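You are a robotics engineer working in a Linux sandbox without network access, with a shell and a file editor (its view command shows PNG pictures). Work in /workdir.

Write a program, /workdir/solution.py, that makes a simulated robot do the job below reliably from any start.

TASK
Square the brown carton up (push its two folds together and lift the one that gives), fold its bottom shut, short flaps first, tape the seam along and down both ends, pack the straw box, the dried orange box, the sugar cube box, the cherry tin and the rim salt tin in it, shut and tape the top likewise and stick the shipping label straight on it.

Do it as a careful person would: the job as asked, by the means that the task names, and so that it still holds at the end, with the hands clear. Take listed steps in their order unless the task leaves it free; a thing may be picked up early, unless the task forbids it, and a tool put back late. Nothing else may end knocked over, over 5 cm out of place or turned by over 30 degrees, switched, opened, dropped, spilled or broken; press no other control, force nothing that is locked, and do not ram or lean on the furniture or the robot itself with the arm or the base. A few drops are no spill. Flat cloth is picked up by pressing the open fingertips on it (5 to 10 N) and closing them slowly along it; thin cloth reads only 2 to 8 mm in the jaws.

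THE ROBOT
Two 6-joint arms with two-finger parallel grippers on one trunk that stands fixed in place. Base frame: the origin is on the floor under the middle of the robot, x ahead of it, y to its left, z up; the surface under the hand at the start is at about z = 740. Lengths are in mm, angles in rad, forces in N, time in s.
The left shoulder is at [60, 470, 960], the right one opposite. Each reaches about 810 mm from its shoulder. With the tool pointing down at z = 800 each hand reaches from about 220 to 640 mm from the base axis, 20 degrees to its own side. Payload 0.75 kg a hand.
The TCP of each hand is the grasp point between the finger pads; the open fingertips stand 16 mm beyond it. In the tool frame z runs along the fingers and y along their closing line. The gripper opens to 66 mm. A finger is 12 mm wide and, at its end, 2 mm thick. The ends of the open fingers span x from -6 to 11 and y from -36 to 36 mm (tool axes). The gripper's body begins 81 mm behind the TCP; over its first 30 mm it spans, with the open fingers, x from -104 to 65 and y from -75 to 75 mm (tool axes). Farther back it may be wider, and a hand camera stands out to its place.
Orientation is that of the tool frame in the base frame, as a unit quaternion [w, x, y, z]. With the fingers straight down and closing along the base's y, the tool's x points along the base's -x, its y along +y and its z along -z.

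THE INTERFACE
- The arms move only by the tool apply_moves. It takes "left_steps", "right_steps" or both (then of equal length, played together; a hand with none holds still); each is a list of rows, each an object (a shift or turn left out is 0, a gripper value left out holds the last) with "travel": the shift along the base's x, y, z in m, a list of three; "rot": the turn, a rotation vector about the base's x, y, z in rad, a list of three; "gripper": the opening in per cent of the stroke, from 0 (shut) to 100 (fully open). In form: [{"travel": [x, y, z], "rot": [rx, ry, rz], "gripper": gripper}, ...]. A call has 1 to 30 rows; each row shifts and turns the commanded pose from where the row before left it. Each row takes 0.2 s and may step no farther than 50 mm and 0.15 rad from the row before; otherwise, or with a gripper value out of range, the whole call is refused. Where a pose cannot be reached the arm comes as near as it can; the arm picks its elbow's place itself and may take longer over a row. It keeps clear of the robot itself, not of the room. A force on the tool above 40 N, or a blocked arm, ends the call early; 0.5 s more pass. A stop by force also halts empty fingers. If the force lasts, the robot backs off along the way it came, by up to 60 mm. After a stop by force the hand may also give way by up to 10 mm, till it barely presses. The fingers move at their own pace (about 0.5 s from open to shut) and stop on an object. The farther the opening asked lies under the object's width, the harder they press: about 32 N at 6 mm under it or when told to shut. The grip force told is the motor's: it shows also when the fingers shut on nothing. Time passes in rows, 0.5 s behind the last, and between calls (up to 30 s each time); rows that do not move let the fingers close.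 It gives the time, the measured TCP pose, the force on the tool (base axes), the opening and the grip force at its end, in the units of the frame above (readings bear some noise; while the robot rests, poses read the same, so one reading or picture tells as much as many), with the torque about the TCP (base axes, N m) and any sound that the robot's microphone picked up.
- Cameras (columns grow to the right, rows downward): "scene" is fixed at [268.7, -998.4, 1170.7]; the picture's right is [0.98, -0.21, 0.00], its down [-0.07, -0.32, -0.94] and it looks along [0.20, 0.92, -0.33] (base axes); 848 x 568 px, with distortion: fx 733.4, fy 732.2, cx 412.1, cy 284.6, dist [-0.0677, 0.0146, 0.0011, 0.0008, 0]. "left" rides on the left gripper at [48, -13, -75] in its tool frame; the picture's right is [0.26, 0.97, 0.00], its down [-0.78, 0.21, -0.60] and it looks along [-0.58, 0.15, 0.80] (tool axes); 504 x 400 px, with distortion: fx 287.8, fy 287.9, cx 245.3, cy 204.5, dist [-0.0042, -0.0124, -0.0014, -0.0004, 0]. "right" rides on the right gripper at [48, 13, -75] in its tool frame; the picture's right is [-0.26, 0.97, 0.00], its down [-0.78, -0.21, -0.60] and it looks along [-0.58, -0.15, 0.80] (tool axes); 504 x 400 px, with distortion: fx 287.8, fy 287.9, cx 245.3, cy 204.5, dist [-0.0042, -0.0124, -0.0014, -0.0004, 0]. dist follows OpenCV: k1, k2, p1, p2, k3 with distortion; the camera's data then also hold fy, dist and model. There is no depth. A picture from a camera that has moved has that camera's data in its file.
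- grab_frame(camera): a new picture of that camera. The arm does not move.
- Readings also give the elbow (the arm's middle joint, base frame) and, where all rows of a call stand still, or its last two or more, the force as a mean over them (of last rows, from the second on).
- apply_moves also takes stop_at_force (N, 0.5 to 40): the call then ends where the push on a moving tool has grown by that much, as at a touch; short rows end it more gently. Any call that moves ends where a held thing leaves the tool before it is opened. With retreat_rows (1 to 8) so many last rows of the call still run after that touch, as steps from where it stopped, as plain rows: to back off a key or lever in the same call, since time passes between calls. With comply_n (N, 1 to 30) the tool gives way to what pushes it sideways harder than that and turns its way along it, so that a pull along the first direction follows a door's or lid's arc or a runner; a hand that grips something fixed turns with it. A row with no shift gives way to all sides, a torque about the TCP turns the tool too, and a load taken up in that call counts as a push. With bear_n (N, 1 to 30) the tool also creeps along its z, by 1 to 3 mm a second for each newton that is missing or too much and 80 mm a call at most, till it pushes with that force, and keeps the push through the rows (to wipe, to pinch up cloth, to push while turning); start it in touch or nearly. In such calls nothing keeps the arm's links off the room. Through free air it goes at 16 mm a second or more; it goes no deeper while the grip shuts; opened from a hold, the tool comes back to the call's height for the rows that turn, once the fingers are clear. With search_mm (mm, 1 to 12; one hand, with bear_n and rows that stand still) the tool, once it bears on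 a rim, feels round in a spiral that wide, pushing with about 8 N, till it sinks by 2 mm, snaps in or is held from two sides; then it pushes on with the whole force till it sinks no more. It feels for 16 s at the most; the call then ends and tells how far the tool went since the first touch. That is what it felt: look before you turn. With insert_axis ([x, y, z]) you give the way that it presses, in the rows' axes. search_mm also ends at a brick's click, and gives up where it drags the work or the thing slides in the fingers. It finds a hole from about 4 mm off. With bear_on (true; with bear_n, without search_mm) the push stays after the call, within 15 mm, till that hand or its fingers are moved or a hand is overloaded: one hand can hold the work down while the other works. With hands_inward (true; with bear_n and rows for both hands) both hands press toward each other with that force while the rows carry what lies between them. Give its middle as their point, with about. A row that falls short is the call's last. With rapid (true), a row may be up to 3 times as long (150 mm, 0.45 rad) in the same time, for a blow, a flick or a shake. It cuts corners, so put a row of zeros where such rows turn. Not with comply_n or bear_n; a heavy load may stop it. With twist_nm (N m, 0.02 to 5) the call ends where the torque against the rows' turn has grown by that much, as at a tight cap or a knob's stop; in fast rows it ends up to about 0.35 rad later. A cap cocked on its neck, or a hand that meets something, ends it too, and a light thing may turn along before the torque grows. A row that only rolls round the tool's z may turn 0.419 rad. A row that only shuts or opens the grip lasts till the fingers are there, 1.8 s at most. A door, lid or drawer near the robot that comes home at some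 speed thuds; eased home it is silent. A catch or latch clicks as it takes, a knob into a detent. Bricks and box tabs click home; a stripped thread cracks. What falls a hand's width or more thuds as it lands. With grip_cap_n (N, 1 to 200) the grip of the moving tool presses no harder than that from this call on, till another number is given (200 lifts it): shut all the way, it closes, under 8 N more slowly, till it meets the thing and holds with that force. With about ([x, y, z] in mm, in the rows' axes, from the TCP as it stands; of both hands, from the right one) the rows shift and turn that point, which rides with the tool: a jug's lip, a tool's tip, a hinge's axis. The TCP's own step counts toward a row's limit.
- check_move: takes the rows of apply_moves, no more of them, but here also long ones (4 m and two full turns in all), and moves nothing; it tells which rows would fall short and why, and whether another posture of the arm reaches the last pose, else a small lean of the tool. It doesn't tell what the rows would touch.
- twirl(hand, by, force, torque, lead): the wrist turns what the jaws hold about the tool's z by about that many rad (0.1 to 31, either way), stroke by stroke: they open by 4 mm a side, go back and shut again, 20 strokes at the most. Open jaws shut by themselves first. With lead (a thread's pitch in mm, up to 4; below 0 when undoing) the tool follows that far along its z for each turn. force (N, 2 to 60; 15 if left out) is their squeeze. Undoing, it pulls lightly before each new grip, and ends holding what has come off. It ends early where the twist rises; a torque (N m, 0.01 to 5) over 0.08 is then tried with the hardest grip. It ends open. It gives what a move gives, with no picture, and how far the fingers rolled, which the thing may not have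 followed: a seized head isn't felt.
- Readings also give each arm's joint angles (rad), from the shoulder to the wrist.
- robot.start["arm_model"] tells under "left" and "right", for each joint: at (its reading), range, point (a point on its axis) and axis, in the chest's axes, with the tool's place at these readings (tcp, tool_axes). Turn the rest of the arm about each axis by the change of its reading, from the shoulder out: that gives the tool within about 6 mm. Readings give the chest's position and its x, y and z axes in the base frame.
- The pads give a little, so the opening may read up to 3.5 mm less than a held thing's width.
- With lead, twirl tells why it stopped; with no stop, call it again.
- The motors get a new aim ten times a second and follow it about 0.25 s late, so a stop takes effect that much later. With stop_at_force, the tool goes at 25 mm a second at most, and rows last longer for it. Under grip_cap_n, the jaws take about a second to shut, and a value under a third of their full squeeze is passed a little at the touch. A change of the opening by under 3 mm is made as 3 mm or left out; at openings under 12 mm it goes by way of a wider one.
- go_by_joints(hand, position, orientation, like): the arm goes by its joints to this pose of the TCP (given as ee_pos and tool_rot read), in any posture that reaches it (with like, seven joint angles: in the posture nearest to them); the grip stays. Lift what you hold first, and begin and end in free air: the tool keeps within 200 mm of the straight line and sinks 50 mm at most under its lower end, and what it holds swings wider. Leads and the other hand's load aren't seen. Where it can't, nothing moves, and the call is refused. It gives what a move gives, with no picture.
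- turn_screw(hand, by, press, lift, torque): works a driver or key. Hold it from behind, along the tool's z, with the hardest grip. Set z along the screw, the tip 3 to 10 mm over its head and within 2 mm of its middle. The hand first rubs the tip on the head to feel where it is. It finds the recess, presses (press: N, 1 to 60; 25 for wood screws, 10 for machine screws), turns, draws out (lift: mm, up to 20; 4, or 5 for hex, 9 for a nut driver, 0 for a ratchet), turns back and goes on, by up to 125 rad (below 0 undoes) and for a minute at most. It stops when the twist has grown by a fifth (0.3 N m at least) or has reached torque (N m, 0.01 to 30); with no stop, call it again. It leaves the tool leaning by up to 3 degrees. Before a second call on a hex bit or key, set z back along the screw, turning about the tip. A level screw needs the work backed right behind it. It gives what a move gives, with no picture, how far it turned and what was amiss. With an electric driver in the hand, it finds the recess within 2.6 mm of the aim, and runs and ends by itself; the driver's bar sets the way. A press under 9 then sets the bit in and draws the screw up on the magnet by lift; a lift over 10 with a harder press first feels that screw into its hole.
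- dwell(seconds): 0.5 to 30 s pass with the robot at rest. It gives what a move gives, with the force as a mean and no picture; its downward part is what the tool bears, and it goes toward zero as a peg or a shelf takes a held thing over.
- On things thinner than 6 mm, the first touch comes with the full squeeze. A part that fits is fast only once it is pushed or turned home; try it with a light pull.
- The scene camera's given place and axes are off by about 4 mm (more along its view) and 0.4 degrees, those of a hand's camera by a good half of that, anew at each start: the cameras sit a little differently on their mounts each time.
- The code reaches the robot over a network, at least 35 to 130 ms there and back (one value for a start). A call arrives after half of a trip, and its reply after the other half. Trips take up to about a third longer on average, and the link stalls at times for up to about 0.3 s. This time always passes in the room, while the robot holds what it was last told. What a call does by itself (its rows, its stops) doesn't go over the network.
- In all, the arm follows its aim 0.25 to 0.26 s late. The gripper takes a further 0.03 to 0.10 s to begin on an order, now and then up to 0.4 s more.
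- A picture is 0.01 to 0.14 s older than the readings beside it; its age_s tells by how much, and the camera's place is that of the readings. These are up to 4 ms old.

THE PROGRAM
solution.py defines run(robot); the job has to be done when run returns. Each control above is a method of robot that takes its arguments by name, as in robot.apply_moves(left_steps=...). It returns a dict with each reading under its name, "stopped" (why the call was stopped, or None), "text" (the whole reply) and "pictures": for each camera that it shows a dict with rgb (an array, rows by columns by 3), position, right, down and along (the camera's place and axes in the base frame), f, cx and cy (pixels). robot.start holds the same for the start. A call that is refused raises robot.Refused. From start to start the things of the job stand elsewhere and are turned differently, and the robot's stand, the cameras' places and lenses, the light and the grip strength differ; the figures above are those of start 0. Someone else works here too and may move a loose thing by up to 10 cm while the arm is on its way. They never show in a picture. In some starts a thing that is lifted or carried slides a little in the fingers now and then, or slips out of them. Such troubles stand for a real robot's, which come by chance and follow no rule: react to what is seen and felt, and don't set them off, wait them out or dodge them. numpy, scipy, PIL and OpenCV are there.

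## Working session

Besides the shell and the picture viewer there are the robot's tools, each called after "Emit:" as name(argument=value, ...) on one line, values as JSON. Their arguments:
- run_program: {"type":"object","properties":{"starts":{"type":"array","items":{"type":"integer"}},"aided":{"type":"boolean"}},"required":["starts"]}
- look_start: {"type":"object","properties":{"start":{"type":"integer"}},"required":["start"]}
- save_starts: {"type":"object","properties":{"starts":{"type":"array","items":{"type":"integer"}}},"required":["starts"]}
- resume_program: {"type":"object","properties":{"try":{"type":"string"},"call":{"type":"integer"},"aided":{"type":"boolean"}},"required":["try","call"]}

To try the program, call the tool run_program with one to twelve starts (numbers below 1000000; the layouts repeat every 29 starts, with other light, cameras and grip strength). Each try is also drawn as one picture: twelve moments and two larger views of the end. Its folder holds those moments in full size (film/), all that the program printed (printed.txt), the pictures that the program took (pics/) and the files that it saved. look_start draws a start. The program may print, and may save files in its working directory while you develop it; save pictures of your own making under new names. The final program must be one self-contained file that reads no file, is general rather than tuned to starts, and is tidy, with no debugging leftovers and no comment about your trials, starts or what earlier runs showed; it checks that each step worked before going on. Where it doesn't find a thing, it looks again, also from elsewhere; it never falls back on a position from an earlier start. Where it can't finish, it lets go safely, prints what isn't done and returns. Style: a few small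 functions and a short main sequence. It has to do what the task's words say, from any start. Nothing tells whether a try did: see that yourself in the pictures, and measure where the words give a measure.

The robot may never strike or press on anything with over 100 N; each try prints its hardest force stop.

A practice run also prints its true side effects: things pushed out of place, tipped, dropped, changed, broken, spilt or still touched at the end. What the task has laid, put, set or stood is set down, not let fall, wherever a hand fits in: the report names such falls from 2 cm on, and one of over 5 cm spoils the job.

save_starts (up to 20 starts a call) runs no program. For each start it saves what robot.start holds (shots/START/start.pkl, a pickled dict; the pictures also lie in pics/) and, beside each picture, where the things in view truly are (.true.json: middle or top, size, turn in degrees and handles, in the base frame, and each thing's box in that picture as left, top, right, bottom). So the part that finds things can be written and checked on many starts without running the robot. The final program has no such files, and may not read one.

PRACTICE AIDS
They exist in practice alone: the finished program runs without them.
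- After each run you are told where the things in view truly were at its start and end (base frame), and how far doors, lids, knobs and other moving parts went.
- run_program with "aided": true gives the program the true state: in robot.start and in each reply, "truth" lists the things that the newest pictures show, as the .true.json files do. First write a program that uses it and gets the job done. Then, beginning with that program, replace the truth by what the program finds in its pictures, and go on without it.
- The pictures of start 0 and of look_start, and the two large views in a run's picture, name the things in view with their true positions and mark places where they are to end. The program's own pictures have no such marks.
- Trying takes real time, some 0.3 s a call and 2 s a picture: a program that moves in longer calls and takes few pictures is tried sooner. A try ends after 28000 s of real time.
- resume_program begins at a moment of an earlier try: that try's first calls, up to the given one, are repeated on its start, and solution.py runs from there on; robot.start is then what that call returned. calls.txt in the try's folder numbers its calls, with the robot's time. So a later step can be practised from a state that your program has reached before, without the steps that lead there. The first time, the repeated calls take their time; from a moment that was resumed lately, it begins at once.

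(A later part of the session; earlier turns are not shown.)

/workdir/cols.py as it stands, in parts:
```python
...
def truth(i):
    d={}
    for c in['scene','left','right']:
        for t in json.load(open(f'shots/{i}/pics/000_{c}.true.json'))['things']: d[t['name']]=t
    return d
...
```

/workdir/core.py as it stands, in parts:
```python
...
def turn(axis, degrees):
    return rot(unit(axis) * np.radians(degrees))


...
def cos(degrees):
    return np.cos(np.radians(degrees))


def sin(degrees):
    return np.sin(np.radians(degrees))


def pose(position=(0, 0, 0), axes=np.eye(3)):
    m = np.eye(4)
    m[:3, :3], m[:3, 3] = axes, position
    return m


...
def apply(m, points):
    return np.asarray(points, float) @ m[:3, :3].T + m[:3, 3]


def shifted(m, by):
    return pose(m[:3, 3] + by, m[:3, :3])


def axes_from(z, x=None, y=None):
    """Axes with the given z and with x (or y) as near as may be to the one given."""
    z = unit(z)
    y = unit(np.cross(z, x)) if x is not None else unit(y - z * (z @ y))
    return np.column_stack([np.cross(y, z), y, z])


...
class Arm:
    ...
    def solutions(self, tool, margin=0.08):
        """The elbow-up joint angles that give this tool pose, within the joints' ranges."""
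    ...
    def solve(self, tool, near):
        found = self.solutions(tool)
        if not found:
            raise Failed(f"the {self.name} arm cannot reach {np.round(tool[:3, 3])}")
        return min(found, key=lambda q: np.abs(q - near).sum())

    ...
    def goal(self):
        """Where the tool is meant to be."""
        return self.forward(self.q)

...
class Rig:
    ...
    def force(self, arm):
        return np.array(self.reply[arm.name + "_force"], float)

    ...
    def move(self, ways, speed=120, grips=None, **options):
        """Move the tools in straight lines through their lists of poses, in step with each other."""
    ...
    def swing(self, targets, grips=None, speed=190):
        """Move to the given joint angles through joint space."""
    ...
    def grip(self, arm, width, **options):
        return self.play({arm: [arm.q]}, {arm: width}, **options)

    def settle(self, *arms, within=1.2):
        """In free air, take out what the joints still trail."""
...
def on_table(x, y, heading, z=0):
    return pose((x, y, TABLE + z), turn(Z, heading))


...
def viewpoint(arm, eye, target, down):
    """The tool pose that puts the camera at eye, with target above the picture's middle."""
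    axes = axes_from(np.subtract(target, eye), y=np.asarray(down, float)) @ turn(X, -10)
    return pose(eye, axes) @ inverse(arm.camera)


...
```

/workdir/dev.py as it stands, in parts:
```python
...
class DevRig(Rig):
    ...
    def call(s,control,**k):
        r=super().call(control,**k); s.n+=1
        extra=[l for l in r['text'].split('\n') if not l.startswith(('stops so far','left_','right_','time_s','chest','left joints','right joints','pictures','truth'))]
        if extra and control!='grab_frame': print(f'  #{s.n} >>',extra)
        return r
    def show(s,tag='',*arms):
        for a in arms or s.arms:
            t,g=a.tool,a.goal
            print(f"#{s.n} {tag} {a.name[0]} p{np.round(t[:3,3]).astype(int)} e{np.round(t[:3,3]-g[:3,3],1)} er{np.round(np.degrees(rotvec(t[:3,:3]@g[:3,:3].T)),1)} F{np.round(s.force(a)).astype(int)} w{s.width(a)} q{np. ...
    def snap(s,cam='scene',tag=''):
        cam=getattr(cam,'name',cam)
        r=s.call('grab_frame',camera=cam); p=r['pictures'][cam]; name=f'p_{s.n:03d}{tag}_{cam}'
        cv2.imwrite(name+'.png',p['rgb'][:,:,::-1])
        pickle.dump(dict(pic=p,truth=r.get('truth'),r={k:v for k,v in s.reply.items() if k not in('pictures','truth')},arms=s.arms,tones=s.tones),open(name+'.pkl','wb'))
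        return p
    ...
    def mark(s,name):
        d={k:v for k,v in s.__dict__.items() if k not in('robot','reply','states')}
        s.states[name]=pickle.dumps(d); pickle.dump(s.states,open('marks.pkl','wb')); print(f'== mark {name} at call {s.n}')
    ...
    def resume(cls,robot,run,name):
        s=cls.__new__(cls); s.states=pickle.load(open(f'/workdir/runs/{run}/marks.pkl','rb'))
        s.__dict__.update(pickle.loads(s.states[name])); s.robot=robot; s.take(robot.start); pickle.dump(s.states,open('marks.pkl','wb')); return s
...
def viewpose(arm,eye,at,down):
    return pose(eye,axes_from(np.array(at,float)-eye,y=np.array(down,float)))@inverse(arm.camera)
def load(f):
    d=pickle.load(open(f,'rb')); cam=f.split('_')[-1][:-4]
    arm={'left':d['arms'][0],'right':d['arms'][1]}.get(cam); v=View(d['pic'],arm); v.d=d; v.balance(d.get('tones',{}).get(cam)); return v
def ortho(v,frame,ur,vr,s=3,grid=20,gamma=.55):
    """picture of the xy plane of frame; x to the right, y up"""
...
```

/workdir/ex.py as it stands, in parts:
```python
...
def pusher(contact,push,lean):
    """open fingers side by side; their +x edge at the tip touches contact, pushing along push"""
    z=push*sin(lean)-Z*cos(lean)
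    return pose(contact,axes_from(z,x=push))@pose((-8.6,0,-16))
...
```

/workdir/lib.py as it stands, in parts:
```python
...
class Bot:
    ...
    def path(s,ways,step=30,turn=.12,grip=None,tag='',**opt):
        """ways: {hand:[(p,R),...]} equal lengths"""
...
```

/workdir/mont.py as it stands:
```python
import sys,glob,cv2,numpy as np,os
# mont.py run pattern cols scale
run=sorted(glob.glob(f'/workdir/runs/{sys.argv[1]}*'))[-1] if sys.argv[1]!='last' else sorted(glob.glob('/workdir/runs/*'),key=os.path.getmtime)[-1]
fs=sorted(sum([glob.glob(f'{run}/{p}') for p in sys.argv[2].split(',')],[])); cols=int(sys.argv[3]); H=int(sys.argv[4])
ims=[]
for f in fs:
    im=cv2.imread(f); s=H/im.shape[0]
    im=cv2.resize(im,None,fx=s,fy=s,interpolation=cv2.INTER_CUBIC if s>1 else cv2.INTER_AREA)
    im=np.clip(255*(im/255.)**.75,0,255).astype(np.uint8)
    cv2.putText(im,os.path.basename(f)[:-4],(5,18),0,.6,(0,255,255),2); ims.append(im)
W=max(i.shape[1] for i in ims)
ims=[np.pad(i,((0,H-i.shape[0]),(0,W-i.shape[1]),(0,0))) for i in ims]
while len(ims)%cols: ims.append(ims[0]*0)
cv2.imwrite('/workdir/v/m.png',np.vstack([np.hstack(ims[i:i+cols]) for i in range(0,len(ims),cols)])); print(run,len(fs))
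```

Emit:
resume_program(try="012_start0", call=44, aided=true)

```text
start 0: the program ran to its end; ended at 210 s after 117 calls; force stops 0; side effects: kit carton back bottom is still touched; picture: runs/019_start0/film.png
truly, at the start (base frame, mm): brown carton middle [475.0, 35.0, 742.0], turned -90.0 degrees; straw box middle [310.0, 156.0, 753.0], turned -89.0 degrees; brown carton inside top [430.0, 35.0, 828.0], turned -90.0 degrees; dried orange box middle [402.0, 339.0, 757.0], turned -90.0 degrees; sugar cube box middle [507.0, 465.0, 755.0], turned -127.0 degrees; cherry tin middle [587.0, 300.0, 760.0], turned 159.0 degrees; rim salt tin middle [646.0, 207.0, 754.0], turned -94.0 degrees; shipping label middle [565.0, -505.0, 815.0], turned -90.0 degrees; brown carton left bottom flap middle [385.0, 70.0, 749.0], turned to 0.0 degrees (shut 90.0, open 0.0); brown carton left wall middle [475.0, 70.0, 749.0], turned to 2.0 degrees (shut 90.0, open 0.0); brown carton front bottom flap middle [381.0, 35.0, 742.0], turned to 0.0 degrees (shut 90.0, open 0.0); brown carton back bottom flap middle [381.0, -135.0, 752.0], turned to 0.0 degrees (shut 90.0, open 0.0); brown carton right bottom flap middle [385.0, -170.0, 745.0], turned to -0.0 degrees (shut 90.0, open 0.0); brown carton left top flap middle [565.0, 70.0, 749.0], turned to 0.0 degrees (shut 90.0, open 0.0); brown carton back wall middle [475.0, -135.0, 752.0], turned to 178.0 degrees (shut 90.0, open 0.0); brown carton front top flap middle [569.0, 35.0, 742.0], turned to 0.0 degrees (shut 90.0, open 0.0)
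truly, at the end (base frame, mm): straw box middle [310.0, 156.0, 753.0], turned -89.0 degrees; brown carton inside top [493.0, -13.0, 833.0], turned -99.0 degrees; dried orange box middle [402.0, 339.0, 757.0], turned -90.0 degrees; sugar cube box middle [507.0, 465.0, 755.0], turned -127.0 degrees; cherry tin middle [587.0, 300.0, 760.0], turned 159.0 degrees; rim salt tin middle [646.0, 207.0, 754.0], turned -94.0 degrees; shipping label middle [565.0, -505.0, 815.0], turned -90.0 degrees; brown carton right wall middle [507.0, -219.0, 742.0], turned to 2.0 degrees (shut 90.0, open 0.0); brown carton right bottom flap middle [418.0, -205.0, 742.0], turned to 0.0 degrees (shut 90.0, open 0.0); brown carton back wall middle [512.0, -184.0, 750.0], turned to 178.0 degrees (shut 90.0, open 0.0); brown carton back bottom flap middle [419.0, -170.0, 750.0], turned to 0.3 degrees (shut 90.0, open 0.0); red tape gun middle [515.0, -380.0, 769.0], turned -2.0 degrees; brown carton left bottom flap middle [454.0, 32.0, 754.0], turned to 0.0 degrees (shut 90.0, open 0.0); brown carton back top flap middle [605.0, -198.0, 750.0], turned to 0.0 degrees (shut 90.0, open 0.0); brown carton left wall middle [543.0, 18.0, 754.0], turned to 2.0 degrees (shut 90.0, open 0.0); brown carton front bottom flap middle [445.0, -2.0, 746.0], turned to 0.0 degrees (shut 90.0, open 0.0)
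truly, parts that move: brown carton left bottom flap turns from 90 (shut) to 0 (open) degrees: 0 at the start, 0 to 0 on the way, 0 at the end; brown carton left wall turns from 90 (shut) to 0 (open) degrees: 2 at the start, 2 to 2 on the way, 2 at the end; brown carton front bottom flap turns from 90 (shut) to 0 (open) degrees: 0 at the start, 0 to 0 on the way, 0 at the end; brown carton back bottom flap turns from 90 (shut) to 0 (open) degrees: 0 at the start, 0 to 0.3 on the way, 0.3 at the end; brown carton right bottom flap turns from 90 (shut) to 0 (open) degrees: -0 at the start, -0 to 0.2 on the way, 0 at the end; brown carton left top flap turns from 90 (shut) to 0 (open) degrees: 0 at the start, 0 to 0 on the way, 0 at the end; brown carton back wall turns from 90 (shut) to 0 (open) degrees: 178 at the start, 178 to 178 on the way, 178 at the end; brown carton front top flap turns from 90 (shut) to 0 (open) degrees: 0 at the start, 0 to 0 on the way, 0 at the end
table 3.1871898845508895 -0.06258262556889349 [6.58 6.68] [4.   3.36]
(20, 3.4, 20, 9.5) [3.3 3.7] [11.5 10.9] (8, 2.0) (11, 2.0) (14, 2.0) (17, 2.0) (20, 2.0) (23, 2.0) rest 2.0 [431.0, 1.0, 833.0]
(20, 3.4, 20, 7.5) [4.6 4.6] [11.8 11. ] (8, 2.0) (11, 2.0) (14, 2.0) (17, 2.0) (20, 2.0) (23, 2.0) rest 2.0 [436.0, -3.0, 833.0]
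(20, 3.4, 20, 11.5) [3.6 3.7] [11.7 11.6] (8, 2.0) (11, 2.0) (14, 2.0) (17, 2.0) (20, 2.0) (23, 2.0) rest 2.0 [440.0, -8.0, 833.0]
(20, 5, 20, 9.5) [4.6 4.6] [11.6 11.2] (8, 2.0) (11, 2.0) (14, 2.0) (17, 2.0) (20, 2.0) (23, 2.0) rest 2.0 [450.0, -5.0, 833.0]
(14, 2.4, 20, 9.5) [2.6 3. ] [11.3 11.2] (8, 2.0) (11, 2.0) (14, 2.0) (17, 2.0) (20, 2.0) (23, 2.0) rest 2.0 [461.0, -4.0, 833.0]
(28, 4.6, 28, 9.5) [4.2 4.6] [12.5 12.1] (8, 2.0) (11, 2.0) (14, 2.0) (17, 2.0) (20, 2.0) (23, 2.0) rest 2.0 [476.0, -3.0, 833.0]
(14, 2.4, 4, 4) [3.3 3.5] [7.8 7.4] (8, 2.0) (11, 2.0) (14, 2.0) (17, 2.0) (20, 2.0) (23, 2.0) rest 2.0 [484.0, -6.0, 833.0]
(20, 5, 4, 4) [4.6 4.7] [8.5 7.9] (8, 2.0) (11, 2.0) (14, 2.0) (17, 2.0) (20, 2.0) (23, 2.0) rest 2.0 [493.0, -12.0, 833.0]
```

```bash
cd /workdir; cat > solution.py <<'E'
import sys; sys.path.insert(0,'/workdir')
from ex import *
def run(robot):
    g=DevRig.resume(robot,'012_start0','survey')
    L,R=g.arms; c0=on_table(*g.mem['place'])[:3,3]; e=Y
    low=lambda a:apply(a.tool,FINGERTIPS.reshape(-1,3))[:,2].min()-TABLE
    lead=lambda a:apply(a.tool,[[8.6,34,16],[8.6,-34,16]])[:,2]-TABLE
    c=c0
    lp=lambda d,h,lean:pusher(c+e*(205-d)+Z*h,-e,lean)
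    rp=lambda d,h,lean:pusher(c-e*(206-d)+Z*h,e,lean)
    g.swing({L:L.solve(shifted(lp(-10,0,20),Z*120),L.q),R:R.solve(shifted(rp(-6,0,20),Z*120),R.q)})
    g.move({L:[lp(-8,20,20)],R:[rp(-8,20,20)]}); g.settle(L,R)
    g.move({L:[lp(-8,-4,20)],R:[rp(-8,-4,20)]},speed=40); zl,zr=low(L),low(R); print('table',zl,zr,lead(L),lead(R)); g.snap()
    for ll,hl,lr,hr in[(20,2,20,7),(20,2,20,8.5),(14,1,20,7.5),(26,3,20,7.5),(14,1,15,7.5),(14,1,0,2),(20,2,0,2),(26,3,0,2)]:
        t=g.truth['brown carton inside']; c=c0+vec(t['top'][0]-430,t['top'][1]-35,0); e=turn(Z,t['yaw']+90)@Y
        g.move({L:[lp(-6,hl+zl+8,ll)],R:[rp(-6,hr+zr+8,lr)]},speed=60)
        g.move({L:[lp(-5,hl+zl,ll)],R:[rp(-3,hr+zr,lr)]},speed=30); g.settle(R,within=.6)
        out=[(ll,hl,lr,hr),(lead(R)-zr).round(1)]
        g.move({L:[lp(8,hl+zl,ll)],R:[rp(3,hr+zr,lr)]},speed=25)
        out+=[(lead(L)-zl).round(1),(lead(R)-zr).round(1),g.truth['brown carton inside']['top']]
        for d in(8,11,14,17,20,23,26):
            g.move({L:[lp(d,hl+zl,ll)],R:[rp(d,hr+zr+(d-8)*.8,lr)]},speed=25); th=g.truth['brown carton left wall']['now']
            if th>3: break
        out+=[d,th,g.force(L).round(),g.force(R).round(),(lead(R)-zr).round(1)]
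        g.move({L:[lp(5,hl+zl,ll)],R:[rp(5,hr+zr,lr)]},speed=40)
        g.move({L:[lp(-6,hl+zl,ll)],R:[rp(-6,hr+zr,lr)]},speed=40)
        print(*out,'rest',g.truth['brown carton left wall']['now'],g.truth['brown carton inside']['top'])
E
```

```text
(no output)
```

Emit:
resume_program(try="012_start0", call=44, aided=true)

```text
start 0: the program ran to its end; ended at 203 s after 110 calls; force stops 0; side effects: none; picture: runs/020_start0/film.png
truly, at the start (base frame, mm): brown carton middle [475.0, 35.0, 742.0], turned -90.0 degrees; straw box middle [310.0, 156.0, 753.0], turned -89.0 degrees; brown carton inside top [430.0, 35.0, 828.0], turned -90.0 degrees; dried orange box middle [402.0, 339.0, 757.0], turned -90.0 degrees; sugar cube box middle [507.0, 465.0, 755.0], turned -127.0 degrees; cherry tin middle [587.0, 300.0, 760.0], turned 159.0 degrees; rim salt tin middle [646.0, 207.0, 754.0], turned -94.0 degrees; shipping label middle [565.0, -505.0, 815.0], turned -90.0 degrees; brown carton left bottom flap middle [385.0, 70.0, 749.0], turned to 0.0 degrees (shut 90.0, open 0.0); brown carton left wall middle [475.0, 70.0, 749.0], turned to 2.0 degrees (shut 90.0, open 0.0); brown carton front bottom flap middle [381.0, 35.0, 742.0], turned to 0.0 degrees (shut 90.0, open 0.0); brown carton back bottom flap middle [381.0, -135.0, 752.0], turned to 0.0 degrees (shut 90.0, open 0.0); brown carton right bottom flap middle [385.0, -170.0, 745.0], turned to -0.0 degrees (shut 90.0, open 0.0); brown carton left top flap middle [565.0, 70.0, 749.0], turned to 0.0 degrees (shut 90.0, open 0.0); brown carton back wall middle [475.0, -135.0, 752.0], turned to 178.0 degrees (shut 90.0, open 0.0); brown carton front top flap middle [569.0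, 35.0, 742.0], turned to 0.0 degrees (shut 90.0, open 0.0)
truly, at the end (base frame, mm): straw box middle [310.0, 156.0, 753.0], turned -89.0 degrees; brown carton inside top [446.0, 9.0, 828.0], turned -88.0 degrees; dried orange box middle [402.0, 339.0, 757.0], turned -90.0 degrees; sugar cube box middle [507.0, 465.0, 755.0], turned -127.0 degrees; cherry tin middle [587.0, 300.0, 760.0], turned 159.0 degrees; rim salt tin middle [646.0, 207.0, 754.0], turned -94.0 degrees; shipping label middle [565.0, -505.0, 815.0], turned -90.0 degrees; red tape gun middle [514.0, -383.0, 769.0], turned 0.0 degrees; brown carton right wall middle [499.0, -194.0, 745.0], turned to 2.0 degrees (shut 90.0, open 0.0); brown carton left wall middle [489.0, 46.0, 749.0], turned to 2.0 degrees (shut 90.0, open 0.0); brown carton right bottom flap middle [409.0, -197.0, 745.0], turned to 0.3 degrees (shut 90.0, open 0.0); brown carton left bottom flap middle [399.0, 42.0, 749.0], turned to -0.0 degrees (shut 90.0, open 0.0); brown carton back wall middle [497.0, -158.0, 752.0], turned to 178.0 degrees (shut 90.0, open 0.0); brown carton left top flap middle [578.0, 50.0, 749.0], turned to 0.0 degrees (shut 90.0, open 0.0); brown carton back bottom flap middle [404.0, -163.0, 752.0], turned to 0.0 degrees (shut 90.0, open 0.0); brown carton front bottom flap middle [396.0, 7.0, 742.0], turned to 0.4 degrees (shut 90.0, open 0.0)
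truly, parts that move: brown carton left bottom flap turns from 90 (shut) to 0 (open) degrees: 0 at the start, 0 to 0 on the way, -0 at the end; brown carton left wall turns from 90 (shut) to 0 (open) degrees: 2 at the start, 2 to 4.2 on the way, 2 at the end; brown carton front bottom flap turns from 90 (shut) to 0 (open) degrees: 0 at the start, 0 to 0.4 on the way, 0.4 at the end; brown carton back bottom flap turns from 90 (shut) to 0 (open) degrees: 0 at the start, 0 to 0 on the way, 0 at the end; brown carton right bottom flap turns from 90 (shut) to 0 (open) degrees: -0 at the start, -0 to 0.3 on the way, 0.3 at the end; brown carton left top flap turns from 90 (shut) to 0 (open) degrees: 0 at the start, 0 to 0 on the way, 0 at the end; brown carton back wall turns from 90 (shut) to 0 (open) degrees: 178 at the start, 175.8 to 178 on the way, 178 at the end; brown carton front top flap turns from 90 (shut) to 0 (open) degrees: 0 at the start, 0 to 0.2 on the way, 0.2 at the end
table 2.2889360426488565 -0.27655113949140286 [5.66 6.09] [3.46 3.15]
(20, 2, 20, 7) [7.1 7. ] [3.9 4.1] [7.7 7.2] [432.0, 32.0, 829.0] 23 3.2 [-17.  26.  12.] [ -2. -17.  -7.] [12. 12.] rest 2.0 [434.0, 33.0, 828.0]
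(20, 2, 20, 8.5) [9.1 9.4] [4.  4.4] [8.4 8.9] [435.0, 30.0, 829.0] 17 3.1 [-16.  20.  10.] [  5. -12.  -5.] [12.1 12.3] rest 2.0 [436.0, 30.0, 828.0]
(14, 1, 20, 7.5) [8.  7.7] [2.6 3.3] [7.1 6.9] [437.0, 27.0, 828.0] 20 3.1 [-10.  20.   7.] [ -2. -14.  -7.] [11.8 11.8] rest 2.0 [437.0, 28.0, 828.0]
(26, 3, 20, 7.5) [6.8 6.7] [4.9 5.6] [7.5 7. ] [438.0, 24.0, 829.0] 20 3.2 [-11.  20.   9.] [ -1. -17.  -6.] [11.8 11.4] rest 2.0 [438.0, 24.0, 828.0]
(14, 1, 15, 7.5) [8.8 8.2] [2.3 2.8] [8.1 7.9] [440.0, 19.0, 828.0] 20 3.5 [-11.  20.   7.] [ -2. -15.  -5.] [13.5 13.3] rest 2.0 [439.0, 20.0, 828.0]
(14, 1, 0, 2) [0.6 1.1] [2.9 3.1] [1.3 1.6] [441.0, 16.0, 828.0] 26 2.0 [-16.  26.  12.] [ -0. -19.  -6.] [10.2 11. ] rest 2.0 [440.0, 17.0, 828.0]
(20, 2, 0, 2) [0.3 0.4] [3.5 3.6] [-1.1 -0.4] [442.0, 13.0, 829.0] 20 4.2 [-17.  24.  12.] [ -2. -16.  -6.] [6.3 7.2] rest 2.0 [442.0, 14.0, 828.0]
(26, 3, 0, 2) [0.8 1.3] [4.6 5. ] [0.9 1.4] [443.0, 8.0, 829.0] 20 3.6 [-12.  24.  11.] [ -1. -17.  -5.] [5.8 6.8] rest 2.0 [446.0, 9.0, 828.0]
```

```bash
cd /workdir
cat > ex.py <<'E'
from dev import *
def pusher(contact,push,lean):
    """open fingers side by side; their +x edge at the tip touches contact, pushing along push"""
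    z=push*sin(lean)-Z*cos(lean)
    return pose(contact,axes_from(z,x=push))@pose((-8.6,0,-16))
class Sq:
    def __init__(s,g,F,D=25): s.g=g; s.e=F[:3,1]; s.lf=F[:3,3]+s.e*205; s.D=D; s.last=2
    def lp(s,th,d):
        lean=np.interp(th,[20,90,130],[24,40,70]); return pusher(s.lf-s.e*d+Z*(1+10*sin(lean)),-s.e,lean)
    def rp(s,th,d):
        lean=np.interp(th,[2,70,120],[0,4,25]); below=np.interp(th,[2,40,90],[8,12,20])
        fold=s.lf-s.e*(240+170*cos(th)+3.6*sin(th))+Z*(3.6+170*sin(th))
        return pusher(fold-Z*below+s.e*(d-1+below*min(0,cos(th))),s.e,lean)
    def st(s,tag):
        g=s.g; L,R=g.arms; t=g.truth; print(g.n,tag,'eL',(L.tool-L.goal)[:3,3].round(),'eR',(R.tool-R.goal)[:3,3].round(),'F',g.force(L).round(),g.force(R).round(),t['brown carton left wall']['now'],t['brown carton inside']['top'])
    def start(s):
        g=s.g; L,R=g.arms; lp,rp=s.lp,s.rp
        g.swing({L:L.solve(shifted(lp(2,-10),Z*120),L.q),R:R.solve(shifted(rp(2,-6),Z*120),R.q)})
        g.move({L:[shifted(lp(2,-8),Z*15)],R:[shifted(rp(2,-6),Z*15)]}); g.settle(L,R)
        g.move({L:[lp(2,-8)],R:[rp(2,-6)]},speed=50); s.st('down'); g.snap()
        g.move({L:[lp(2,8),lp(2,s.D)],R:[rp(2,8),rp(6,s.D)]},speed=25); s.st('press'); s.last=6
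    def to(s,th,tag='',speed=60):
        L,R=s.g.arms; ths=np.linspace(s.last,th,6)[1:]; s.last=th; d=lambda t:np.interp(t,[10,25],[s.D,1])
        s.g.move({L:[s.lp(t,d(t)) for t in ths],R:[s.rp(t,d(t)) for t in ths]},speed=speed); s.st(f'{tag}{th}')
    def free(s):
        g=s.g; L,R=g.arms; ths=np.linspace(s.last,25,8)[1:]; s.last=25
        g.move({L:[s.lp(t,0) for t in ths],R:[s.rp(t,-3) for t in ths]},speed=60); s.st('free')
E
cat > solution.py <<'E'
import sys; sys.path.insert(0,'/workdir')
from ex import *
def run(robot):
    g=DevRig.resume(robot,'012_start0','survey')
    s=Sq(g,on_table(*g.mem['place'])); s.start()
    for th in(10,25,50,75): s.to(th)
    g.snap(); g.mark('at75')
    for top,wait in[(90,0),(90,25),(120,0),(120,25)]:
        s.to(top)
        if wait: g.call('dwell',seconds=wait)
        s.free()
    g.call('dwell',seconds=20); s.st('later')
E
```

```text
(no output)
```

Emit:
resume_program(try="012_start0", call=44, aided=true)

```text
start 0: the program ran to its end; ended at 226 s after 24 calls; force stops 2, the hardest at 49 N; side effects: none; picture: runs/021_start0/film.png
truly, at the start (base frame, mm): brown carton middle [475.0, 35.0, 742.0], turned -90.0 degrees; straw box middle [310.0, 156.0, 753.0], turned -89.0 degrees; brown carton inside top [430.0, 35.0, 828.0], turned -90.0 degrees; dried orange box middle [402.0, 339.0, 757.0], turned -90.0 degrees; sugar cube box middle [507.0, 465.0, 755.0], turned -127.0 degrees; cherry tin middle [587.0, 300.0, 760.0], turned 159.0 degrees; rim salt tin middle [646.0, 207.0, 754.0], turned -94.0 degrees; shipping label middle [565.0, -505.0, 815.0], turned -90.0 degrees; brown carton left bottom flap middle [385.0, 70.0, 749.0], turned to 0.0 degrees (shut 90.0, open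 0.0); brown carton left wall middle [475.0, 70.0, 749.0], turned to 2.0 degrees (shut 90.0, open 0.0); brown carton front bottom flap middle [381.0, 35.0, 742.0], turned to 0.0 degrees (shut 90.0, open 0.0); brown carton back bottom flap middle [381.0, -135.0, 752.0], turned to 0.0 degrees (shut 90.0, open 0.0); brown carton right bottom flap middle [385.0, -170.0, 745.0], turned to -0.0 degrees (shut 90.0, open 0.0); brown carton left top flap middle [565.0, 70.0, 749.0], turned to 0.0 degrees (shut 90.0, open 0.0); brown carton back wall middle [475.0, -135.0, 752.0], turned to 178.0 degrees (shut 90.0, open 0.0); brown carton front top flap middle [569.0, 35.0, 742.0], turned to 0.0 degrees (shut 90.0, open 0.0)
truly, at the end (base frame, mm): brown carton middle [478.0, 37.0, 742.0], turned -90.0 degrees; straw box middle [310.0, 156.0, 753.0], turned -89.0 degrees; brown carton inside top [433.0, 37.0, 828.0], turned -90.0 degrees; dried orange box middle [402.0, 339.0, 757.0], turned -90.0 degrees; sugar cube box middle [507.0, 465.0, 755.0], turned -127.0 degrees; cherry tin middle [587.0, 300.0, 760.0], turned 159.0 degrees; rim salt tin middle [646.0, 207.0, 754.0], turned -94.0 degrees; shipping label middle [565.0, -505.0, 815.0], turned -90.0 degrees; brown carton right wall middle [477.0, -154.0, 790.0], turned to 34.6 degrees (shut 90.0, open 0.0); brown carton left top flap middle [568.0, 88.0, 793.0], turned to 0.0 degrees (shut 90.0, open 0.0); brown carton left bottom flap middle [388.0, 88.0, 794.0], turned to 0.0 degrees (shut 90.0, open 0.0); red tape gun middle [514.0, -363.0, 769.0], turned 5.0 degrees; brown carton right bottom flap middle [387.0, -154.0, 790.0], turned to -0.1 degrees (shut 90.0, open 0.0); brown carton right top flap middle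 [567.0, -155.0, 790.0], turned to -0.1 degrees (shut 90.0, open 0.0); brown carton back wall middle [477.0, -103.0, 842.0], turned to 145.4 degrees (shut 90.0, open 0.0); brown carton front top flap middle [572.0, 36.0, 742.0], turned to 0.3 degrees (shut 90.0, open 0.0)
truly, parts that move: brown carton left bottom flap turns from 90 (shut) to 0 (open) degrees: 0 at the start, 0 to 0 on the way, 0 at the end; brown carton left wall turns from 90 (shut) to 0 (open) degrees: 2 at the start, 2 to 90 on the way, 34.6 at the end; brown carton front bottom flap turns from 90 (shut) to 0 (open) degrees: 0 at the start, 0 to 0 on the way, 0 at the end; brown carton back bottom flap turns from 90 (shut) to 0 (open) degrees: 0 at the start, 0 to 0.1 on the way, 0.1 at the end; brown carton right bottom flap turns from 90 (shut) to 0 (open) degrees: -0 at the start, -0.1 to -0 on the way, -0.1 at the end; brown carton left top flap turns from 90 (shut) to 0 (open) degrees: 0 at the start, 0 to 0 on the way, 0 at the end; brown carton back wall turns from 90 (shut) to 0 (open) degrees: 178 at the start, 90 to 178 on the way, 145.4 at the end; brown carton front top flap turns from 90 (shut) to 0 (open) degrees: 0 at the start, 0 to 0.3 on the way, 0.3 at the end
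50 down eL [ 1. -2.  3.] eR [1. 1. 2.] F [-2.  3.  4.] [-5. -2.  3.] 2.0 [430.0, 35.0, 828.0]
52 press eL [10. 23.  2.] eR [  6. -27.  -3.] F [-17.  28.  14.] [ -7. -23.  -0.] 4.2 [436.0, 33.0, 829.0]
53 10 eL [10. 22.  2.] eR [  8. -27.  -4.] F [-16.  28.  14.] [ -1. -19.  -5.] 8.1 [436.0, 32.0, 829.0]
54 25 eL [2. 3. 1.] eR [ 0. -7. -1.] F [12. -4. -4.] [ 8.  0. -6.] 6.0 [430.0, 47.0, 843.0]
55 50 eL [5. 7. 4.] eR [ 1. -6.  2.] F [ 4.  2. -2.] [-6. -7. -2.] 44.0 [432.0, 41.0, 833.0]
56 75 eL [5. 5. 3.] eR [ 2. -5.  5.] F [1. 4. 6.] [-10. -10.   3.] 73.4 [431.0, 36.0, 831.0]
== mark at75 at call 57
58 90 eL [3. 4. 3.] eR [ 0. -1.  1.] F [2. 2. 5.] [-12. -10.   1.] 85.0 [430.0, 42.0, 842.0]
59 free eL [ 2. -1.  3.] eR [ 0. -0.  1.] F [-2.  2. -4.] [2. 1. 4.] 23.1 [429.0, 32.0, 828.0]
60 90 eL [4. 7. 2.] eR [ 4. -0. 20.] F [1. 6. 7.] [-8. -9. 12.] 88.4 [431.0, 36.0, 828.0]
62 free eL [4. 0. 5.] eR [-1. -1.  1.] F [-1.  2. -1.] [2. 1. 4.] 32.6 [431.0, 34.0, 828.0]
  #63 >> ['stopped in row 26 (left hand): the force on the tool passed its limit at 49 N (the readings are from after the stop); the commanded pose is now the measured one']
63 120 eL [0. 0. 0.] eR [0. 0. 0.] F [-1. -0.  8.] [7. 5. 1.] 60.1 [434.0, 104.0, 883.0]
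64 free eL [ 6. -2. 10.] eR [-2.  3. 16.] F [-2.  1. -5.] [2. 2. 4.] 34.1 [433.0, 33.0, 828.0]
  #65 >> ['stopped in row 27 (left hand): the force on the tool passed its limit at 40 N (the readings are from after the stop); the commanded pose is now the measured one']
65 120 eL [0. 0. 0.] eR [0. 0. 0.] F [-7.  2. 18.] [10.  8.  1.] 34.6 [433.0, 37.0, 828.0]
67 free eL [ 4. -2. 10.] eR [ 1. -0. 21.] F [-0.  0. -5.] [3. 2. 3.] 34.6 [433.0, 37.0, 828.0]
68 later eL [ 6. -5. 16.] eR [-1. -2. 17.] F [ 2. -2. -3.] [-0. -0.  2.] 34.6 [433.0, 37.0, 828.0]
```

```bash
cd /workdir
cat > solution.py <<'E'
import sys; sys.path.insert(0,'/workdir')
from ex import *
def run(robot):
    g=DevRig.resume(robot,'012_start0','survey'); L,R=g.arms
    for eye,at,down in[((540,-365,1030),(545,-365,769),X),((630,-350,930),(640,-350,769),Y),((630,-350,930),(640,-350,769),-Y),((450,-380,980),(450,-380,769),Y),((560,-170,880),(620,-350,769),-Z),((420,-200,880),(480,-370,769),-Z),((330,-470,900),(480,-370,769),-Z)]:
        for dn in(down,-down):
            t=viewpose(R,vec(*eye),at,dn); s=R.solutions(t)
            if s and t[2,3]>815:
                q=min(s,key=lambda q:abs(q-R.q).sum()); g.go(R,shifted(R.goal,Z*max(0,1000-R.goal[2,3])))
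                up=R.solutions(shifted(t,Z*60))
                if up: g.swing({R:min(up,key=lambda u:abs(u-q).sum())})
                g.swing({R:q}); g.snap(R); break
        else: print('no',eye)
    print(g.truth['red tape gun'],g.truth.get('label feeder'))
E
```

```text
(no output)
```

Emit:
resume_program(try="012_start0", call=44, aided=true)

```text
start 0: the program crashed; ended at 132 s after 21 calls; force stops 0; side effects: none; picture: runs/022_start0/film.png
truly, at the start (base frame, mm): brown carton middle [475.0, 35.0, 742.0], turned -90.0 degrees; straw box middle [310.0, 156.0, 753.0], turned -89.0 degrees; brown carton inside top [430.0, 35.0, 828.0], turned -90.0 degrees; dried orange box middle [402.0, 339.0, 757.0], turned -90.0 degrees; sugar cube box middle [507.0, 465.0, 755.0], turned -127.0 degrees; cherry tin middle [587.0, 300.0, 760.0], turned 159.0 degrees; rim salt tin middle [646.0, 207.0, 754.0], turned -94.0 degrees; shipping label middle [565.0, -505.0, 815.0], turned -90.0 degrees; brown carton left bottom flap middle [385.0, 70.0, 749.0], turned to 0.0 degrees (shut 90.0, open 0.0); brown carton left wall middle [475.0, 70.0, 749.0], turned to 2.0 degrees (shut 90.0, open 0.0); brown carton front bottom flap middle [381.0, 35.0, 742.0], turned to 0.0 degrees (shut 90.0, open 0.0); brown carton back bottom flap middle [381.0, -135.0, 752.0], turned to 0.0 degrees (shut 90.0, open 0.0); brown carton right bottom flap middle [385.0, -170.0, 745.0], turned to -0.0 degrees (shut 90.0, open 0.0); brown carton left top flap middle [565.0, 70.0, 749.0], turned to 0.0 degrees (shut 90.0, open 0.0); brown carton back wall middle [475.0, -135.0, 752.0], turned to 178.0 degrees (shut 90.0, open 0.0); brown carton front top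 flap middle [569.0, 35.0, 742.0], turned to 0.0 degrees (shut 90.0, open 0.0)
truly, at the end (base frame, mm): straw box middle [310.0, 156.0, 753.0], turned -89.0 degrees; brown carton inside top [430.0, 35.0, 828.0], turned -90.0 degrees; dried orange box middle [402.0, 339.0, 757.0], turned -90.0 degrees; sugar cube box middle [507.0, 465.0, 755.0], turned -127.0 degrees; cherry tin middle [587.0, 300.0, 760.0], turned 159.0 degrees; rim salt tin middle [646.0, 207.0, 754.0], turned -94.0 degrees; shipping label middle [565.0, -505.0, 815.0], turned -90.0 degrees; brown carton back top flap middle [569.0, -135.0, 752.0], turned to 0.0 degrees (shut 90.0, open 0.0); red tape gun middle [514.0, -363.0, 769.0], turned 5.0 degrees; brown carton right wall middle [475.0, -170.0, 745.0], turned to 2.0 degrees (shut 90.0, open 0.0); brown carton back wall middle [475.0, -135.0, 752.0], turned to 178.0 degrees (shut 90.0, open 0.0); brown carton right bottom flap middle [385.0, -170.0, 745.0], turned to -0.0 degrees (shut 90.0, open 0.0); brown carton back bottom flap middle [381.0, -135.0, 752.0], turned to 0.0 degrees (shut 90.0, open 0.0); label feeder middle [591.0, -505.0, 777.0], turned -90.0 degrees; brown carton front top flap middle [569.0, 35.0, 742.0], turned to 0.0 degrees (shut 90.0, open 0.0); brown carton left top flap middle [565.0, 70.0, 749.0], turned to 0.0 degrees (shut 90.0, open 0.0)
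truly, parts that move: brown carton left bottom flap turns from 90 (shut) to 0 (open) degrees: 0 at the start, 0 to 0 on the way, 0 at the end; brown carton left wall turns from 90 (shut) to 0 (open) degrees: 2 at the start, 2 to 2 on the way, 2 at the end; brown carton front bottom flap turns from 90 (shut) to 0 (open) degrees: 0 at the start, 0 to 0 on the way, 0 at the end; brown carton back bottom flap turns from 90 (shut) to 0 (open) degrees: 0 at the start, 0 to 0 on the way, 0 at the end; brown carton right bottom flap turns from 90 (shut) to 0 (open) degrees: -0 at the start, -0 to -0 on the way, -0 at the end; brown carton left top flap turns from 90 (shut) to 0 (open) degrees: 0 at the start, 0 to 0 on the way, 0 at the end; brown carton back wall turns from 90 (shut) to 0 (open) degrees: 178 at the start, 178 to 178 on the way, 178 at the end; brown carton front top flap turns from 90 (shut) to 0 (open) degrees: 0 at the start, 0 to 0 on the way, 0 at the end
Traceback (most recent call last):
  File "solution.py", line 9, in run
    q=min(s,key=lambda q:abs(q-R.q).sum()); g.go(R,shifted(R.goal,Z*max(0,1000-R.goal[2,3])))
                                            ~~~~^^^^^^^^^^^^^^^^^^^^^^^^^^^^^^^^^^^^^^^^^^^^^
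  File "/workdir/core.py", line 261, in go
    return self.move({arm: poses}, grips=None if grip is None else {arm: grip}, **options)
           ~~~~~~~~~^^^^^^^^^^^^^^^^^^^^^^^^^^^^^^^^^^^^^^^^^^^^^^^^^^^^^^^^^^^^^^^^^^^^^^
  File "/workdir/core.py", line 257, in move
    tracks[arm].append(arm.solve(between(start, end, (i + 1) / count), tracks[arm][-1]))
                       ~~~~~~~~~^^^^^^^^^^^^^^^^^^^^^^^^^^^^^^^^^^^^^^^^^^^^^^^^^^^^^^^
  File "/workdir/core.py", line 142, in solve
    raise Failed(f"the {self.name} arm cannot reach {np.round(tool[:3, 3])}")
core.Failed: the right arm cannot reach [ 584. -241.  936.]
```

```bash
cd /workdir; python3 mont.py 022 'p_*.png' 3 400
```

```text
/workdir/runs/022_start0 5
```

View /workdir/v/m.png

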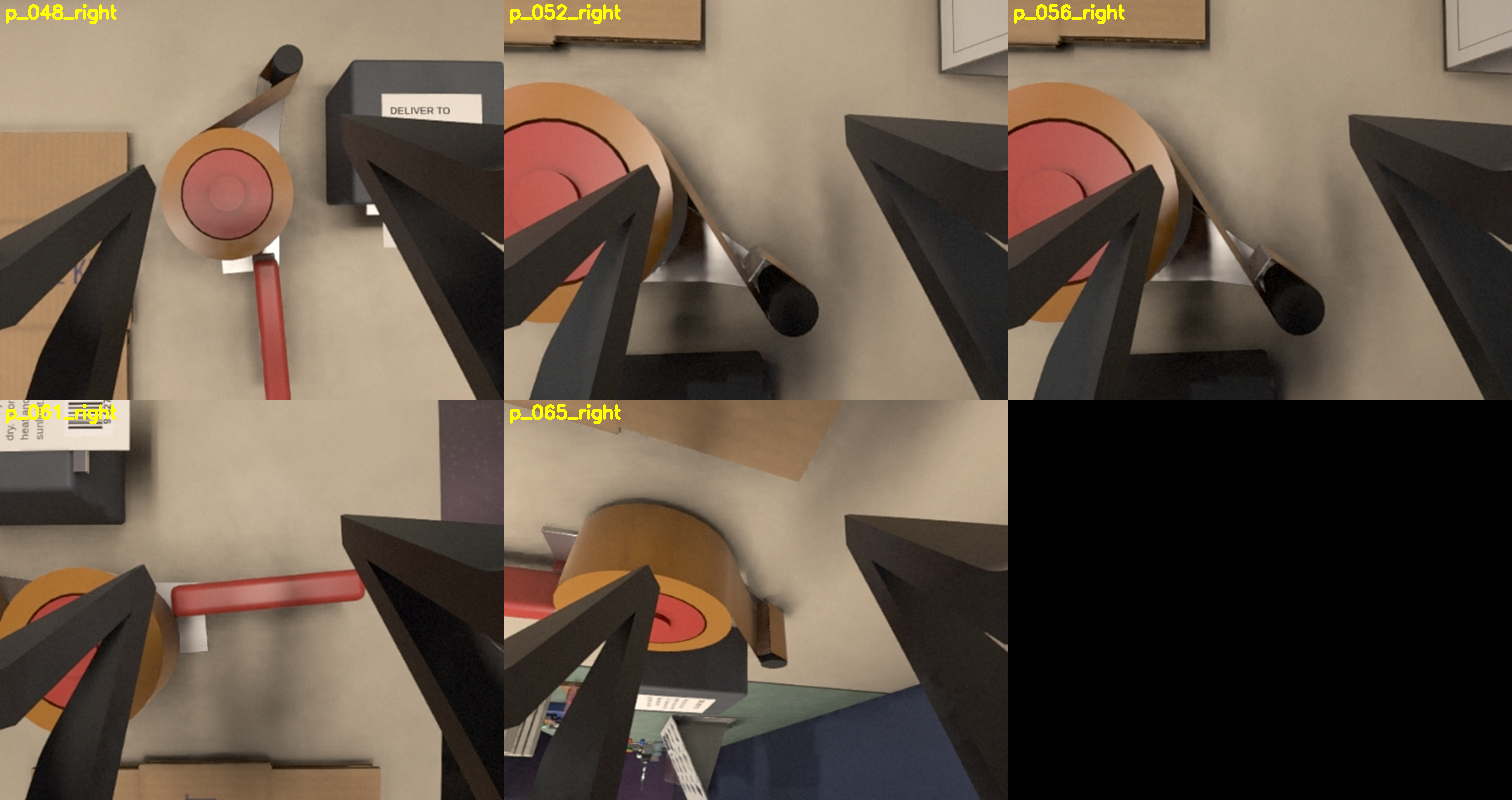

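```bash
cd /workdir; cat > g1.py <<'E'
from dev import *
R='runs/022_start0/'
G=pose((514+4,-363-2,0),turn(Z,5))
v=load(R+'p_048_right.pkl'); v2=load(R+'p_052_right.pkl'); v3=load(R+'p_061_right.pkl')
print(v.pose[:3,3],v2.pose[:3,3],v3.pose[:3,3]); print([t for t in v.d['truth'] if 'gun' in t['name']])
a=ortho(v,shifted(G,Z*794),(-170,180),(-90,90),s=3)
b=ortho(v2,shifted(G,Z*794),(80,180),(-60,40),s=5.4,grid=10)
c=ortho(v3,shifted(G,Z*783),(-170,20),(-70,30),s=4.2,grid=10)
d=ortho(v2,shifted(G,Z*743),(60,180),(-60,20),s=5.25,grid=10)
top=np.hstack([a,b[:a.shape[0]]]); h=min(len(c),len(d)); bot=np.hstack([c[:h],d[:h]])
W=max(top.shape[1],bot.shape[1]); cv2.imwrite('v/m.png',np.vstack([np.pad(i,((0,0),(0,W-i.shape[1]),(0,0))) for i in(top,bot)]))
E
python3 g1.py
```

```text
[ 541.02 -365.8  1028.33] [ 631.06 -352.63  927.4 ] [ 448.1  -382.46  976.16]
[{'name': 'red tape gun', 'centre': [514.0, -363.0, 769.0], 'size': [307.0, 125.0, 58.0], 'yaw': 5.0, 'tilt': 0, 'foot_top_z': [740.0, 798.0], 'handles': [[422.0, -388.0, 769.0]]}]
```

View /workdir/v/m.png

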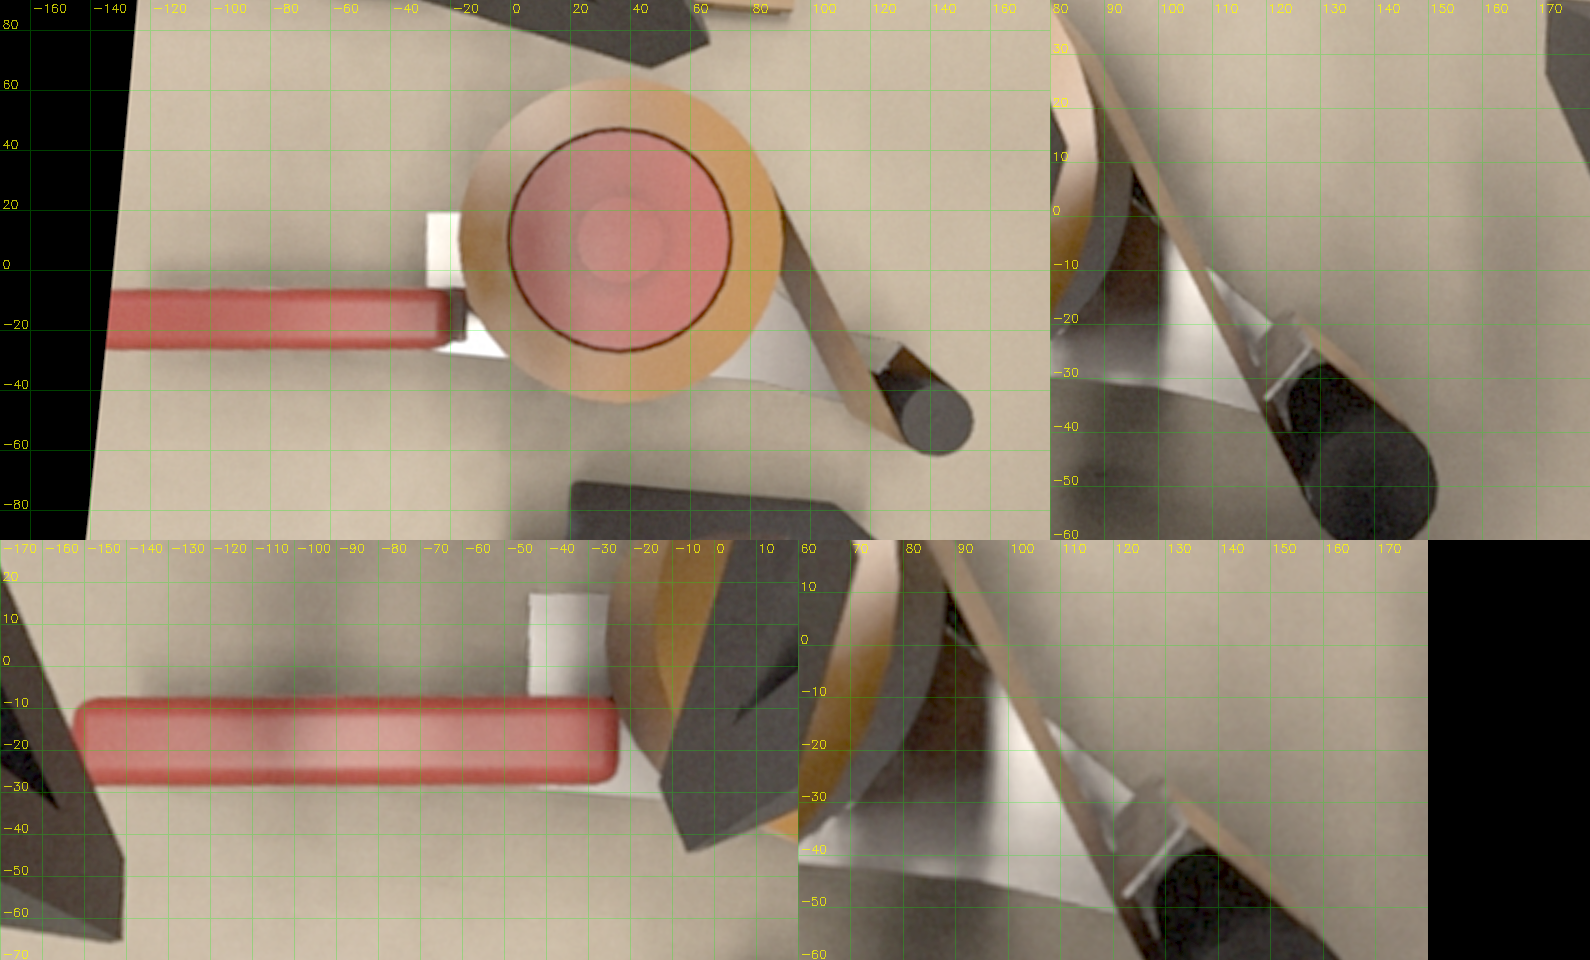

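```bash
cd /workdir
cat > gun.py <<'E'
from ex import *
ROLLER=vec(142,-50,0)
def gun_at(roller,s,psi):
    u=-Z*cos(psi)-s*sin(psi); w=np.cross(Z,s)
    return pose(roller,axes_from(w,x=u))@pose(-ROLLER)
def take_gun(g,G,u=-44,lean=0):
    R=g.right; H=pose((u,-17,-2),turn(Y,-lean)@DOWN); t=G@H
    g.swing({R:R.solve(shifted(t,Z*150),R.q)},{R:44}); g.go(R,shifted(t,Z*40)); g.settle(R); g.go(R,t,speed=50); g.settle(R); g.grip(R,0); g.show('grip',R)
    g.go(R,shifted(t,Z*30),speed=40); g.show('lift',R)
    return H
def gs(g,tag=''):
    t=g.truth['red tape gun']; print(g.n,tag,'gun',t['centre'],t['yaw'],t['tilt'],t.get('handles'),'red tape gun' in g.seen,[k for k in g.seen if 'tape' in k and 'gun' not in k])
E
cat > solution.py <<'E'
import sys; sys.path.insert(0,'/workdir')
from gun import *
def run(robot):
    g=DevRig.resume(robot,'012_start0','survey'); L,R=g.arms
    G=pose((518,-365,769),turn(Z,5)); H=take_gun(g,G); g.snap(); gs(g,'lifted')
    g.go(R,shifted(G@H,Z*230),speed=80); g.show('up',R); g.snap(); gs(g)
    s=-X; P=lambda x,z,psi:gun_at(vec(x,-120,z),s,psi)@H
    g.go(R,P(510,850,30),speed=90); g.show('upright',R); g.snap(); gs(g); g.settle(R); g.show('settled',R)
    g.mem['H']=H; g.mark('gun')
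    t=viewpoint(L,(470,150,900),(470,-120,770),-Z); g.swing({L:L.solve(t,L.q)})
    for z in(775,768,762,757): g.go(R,P(510,z,30),speed=30); g.show(f'z{z}',R)
    g.snap(L); gs(g)
    for x in(500,480,440): g.go(R,P(x,759,30),speed=30); g.show(f'x{x}',R)
    g.snap(L); g.snap(); gs(g)
    g.go(R,P(420,800,30),speed=30); g.show('raise',R); g.snap(L); g.snap(); gs(g)
E
```

```text
(no output)
```

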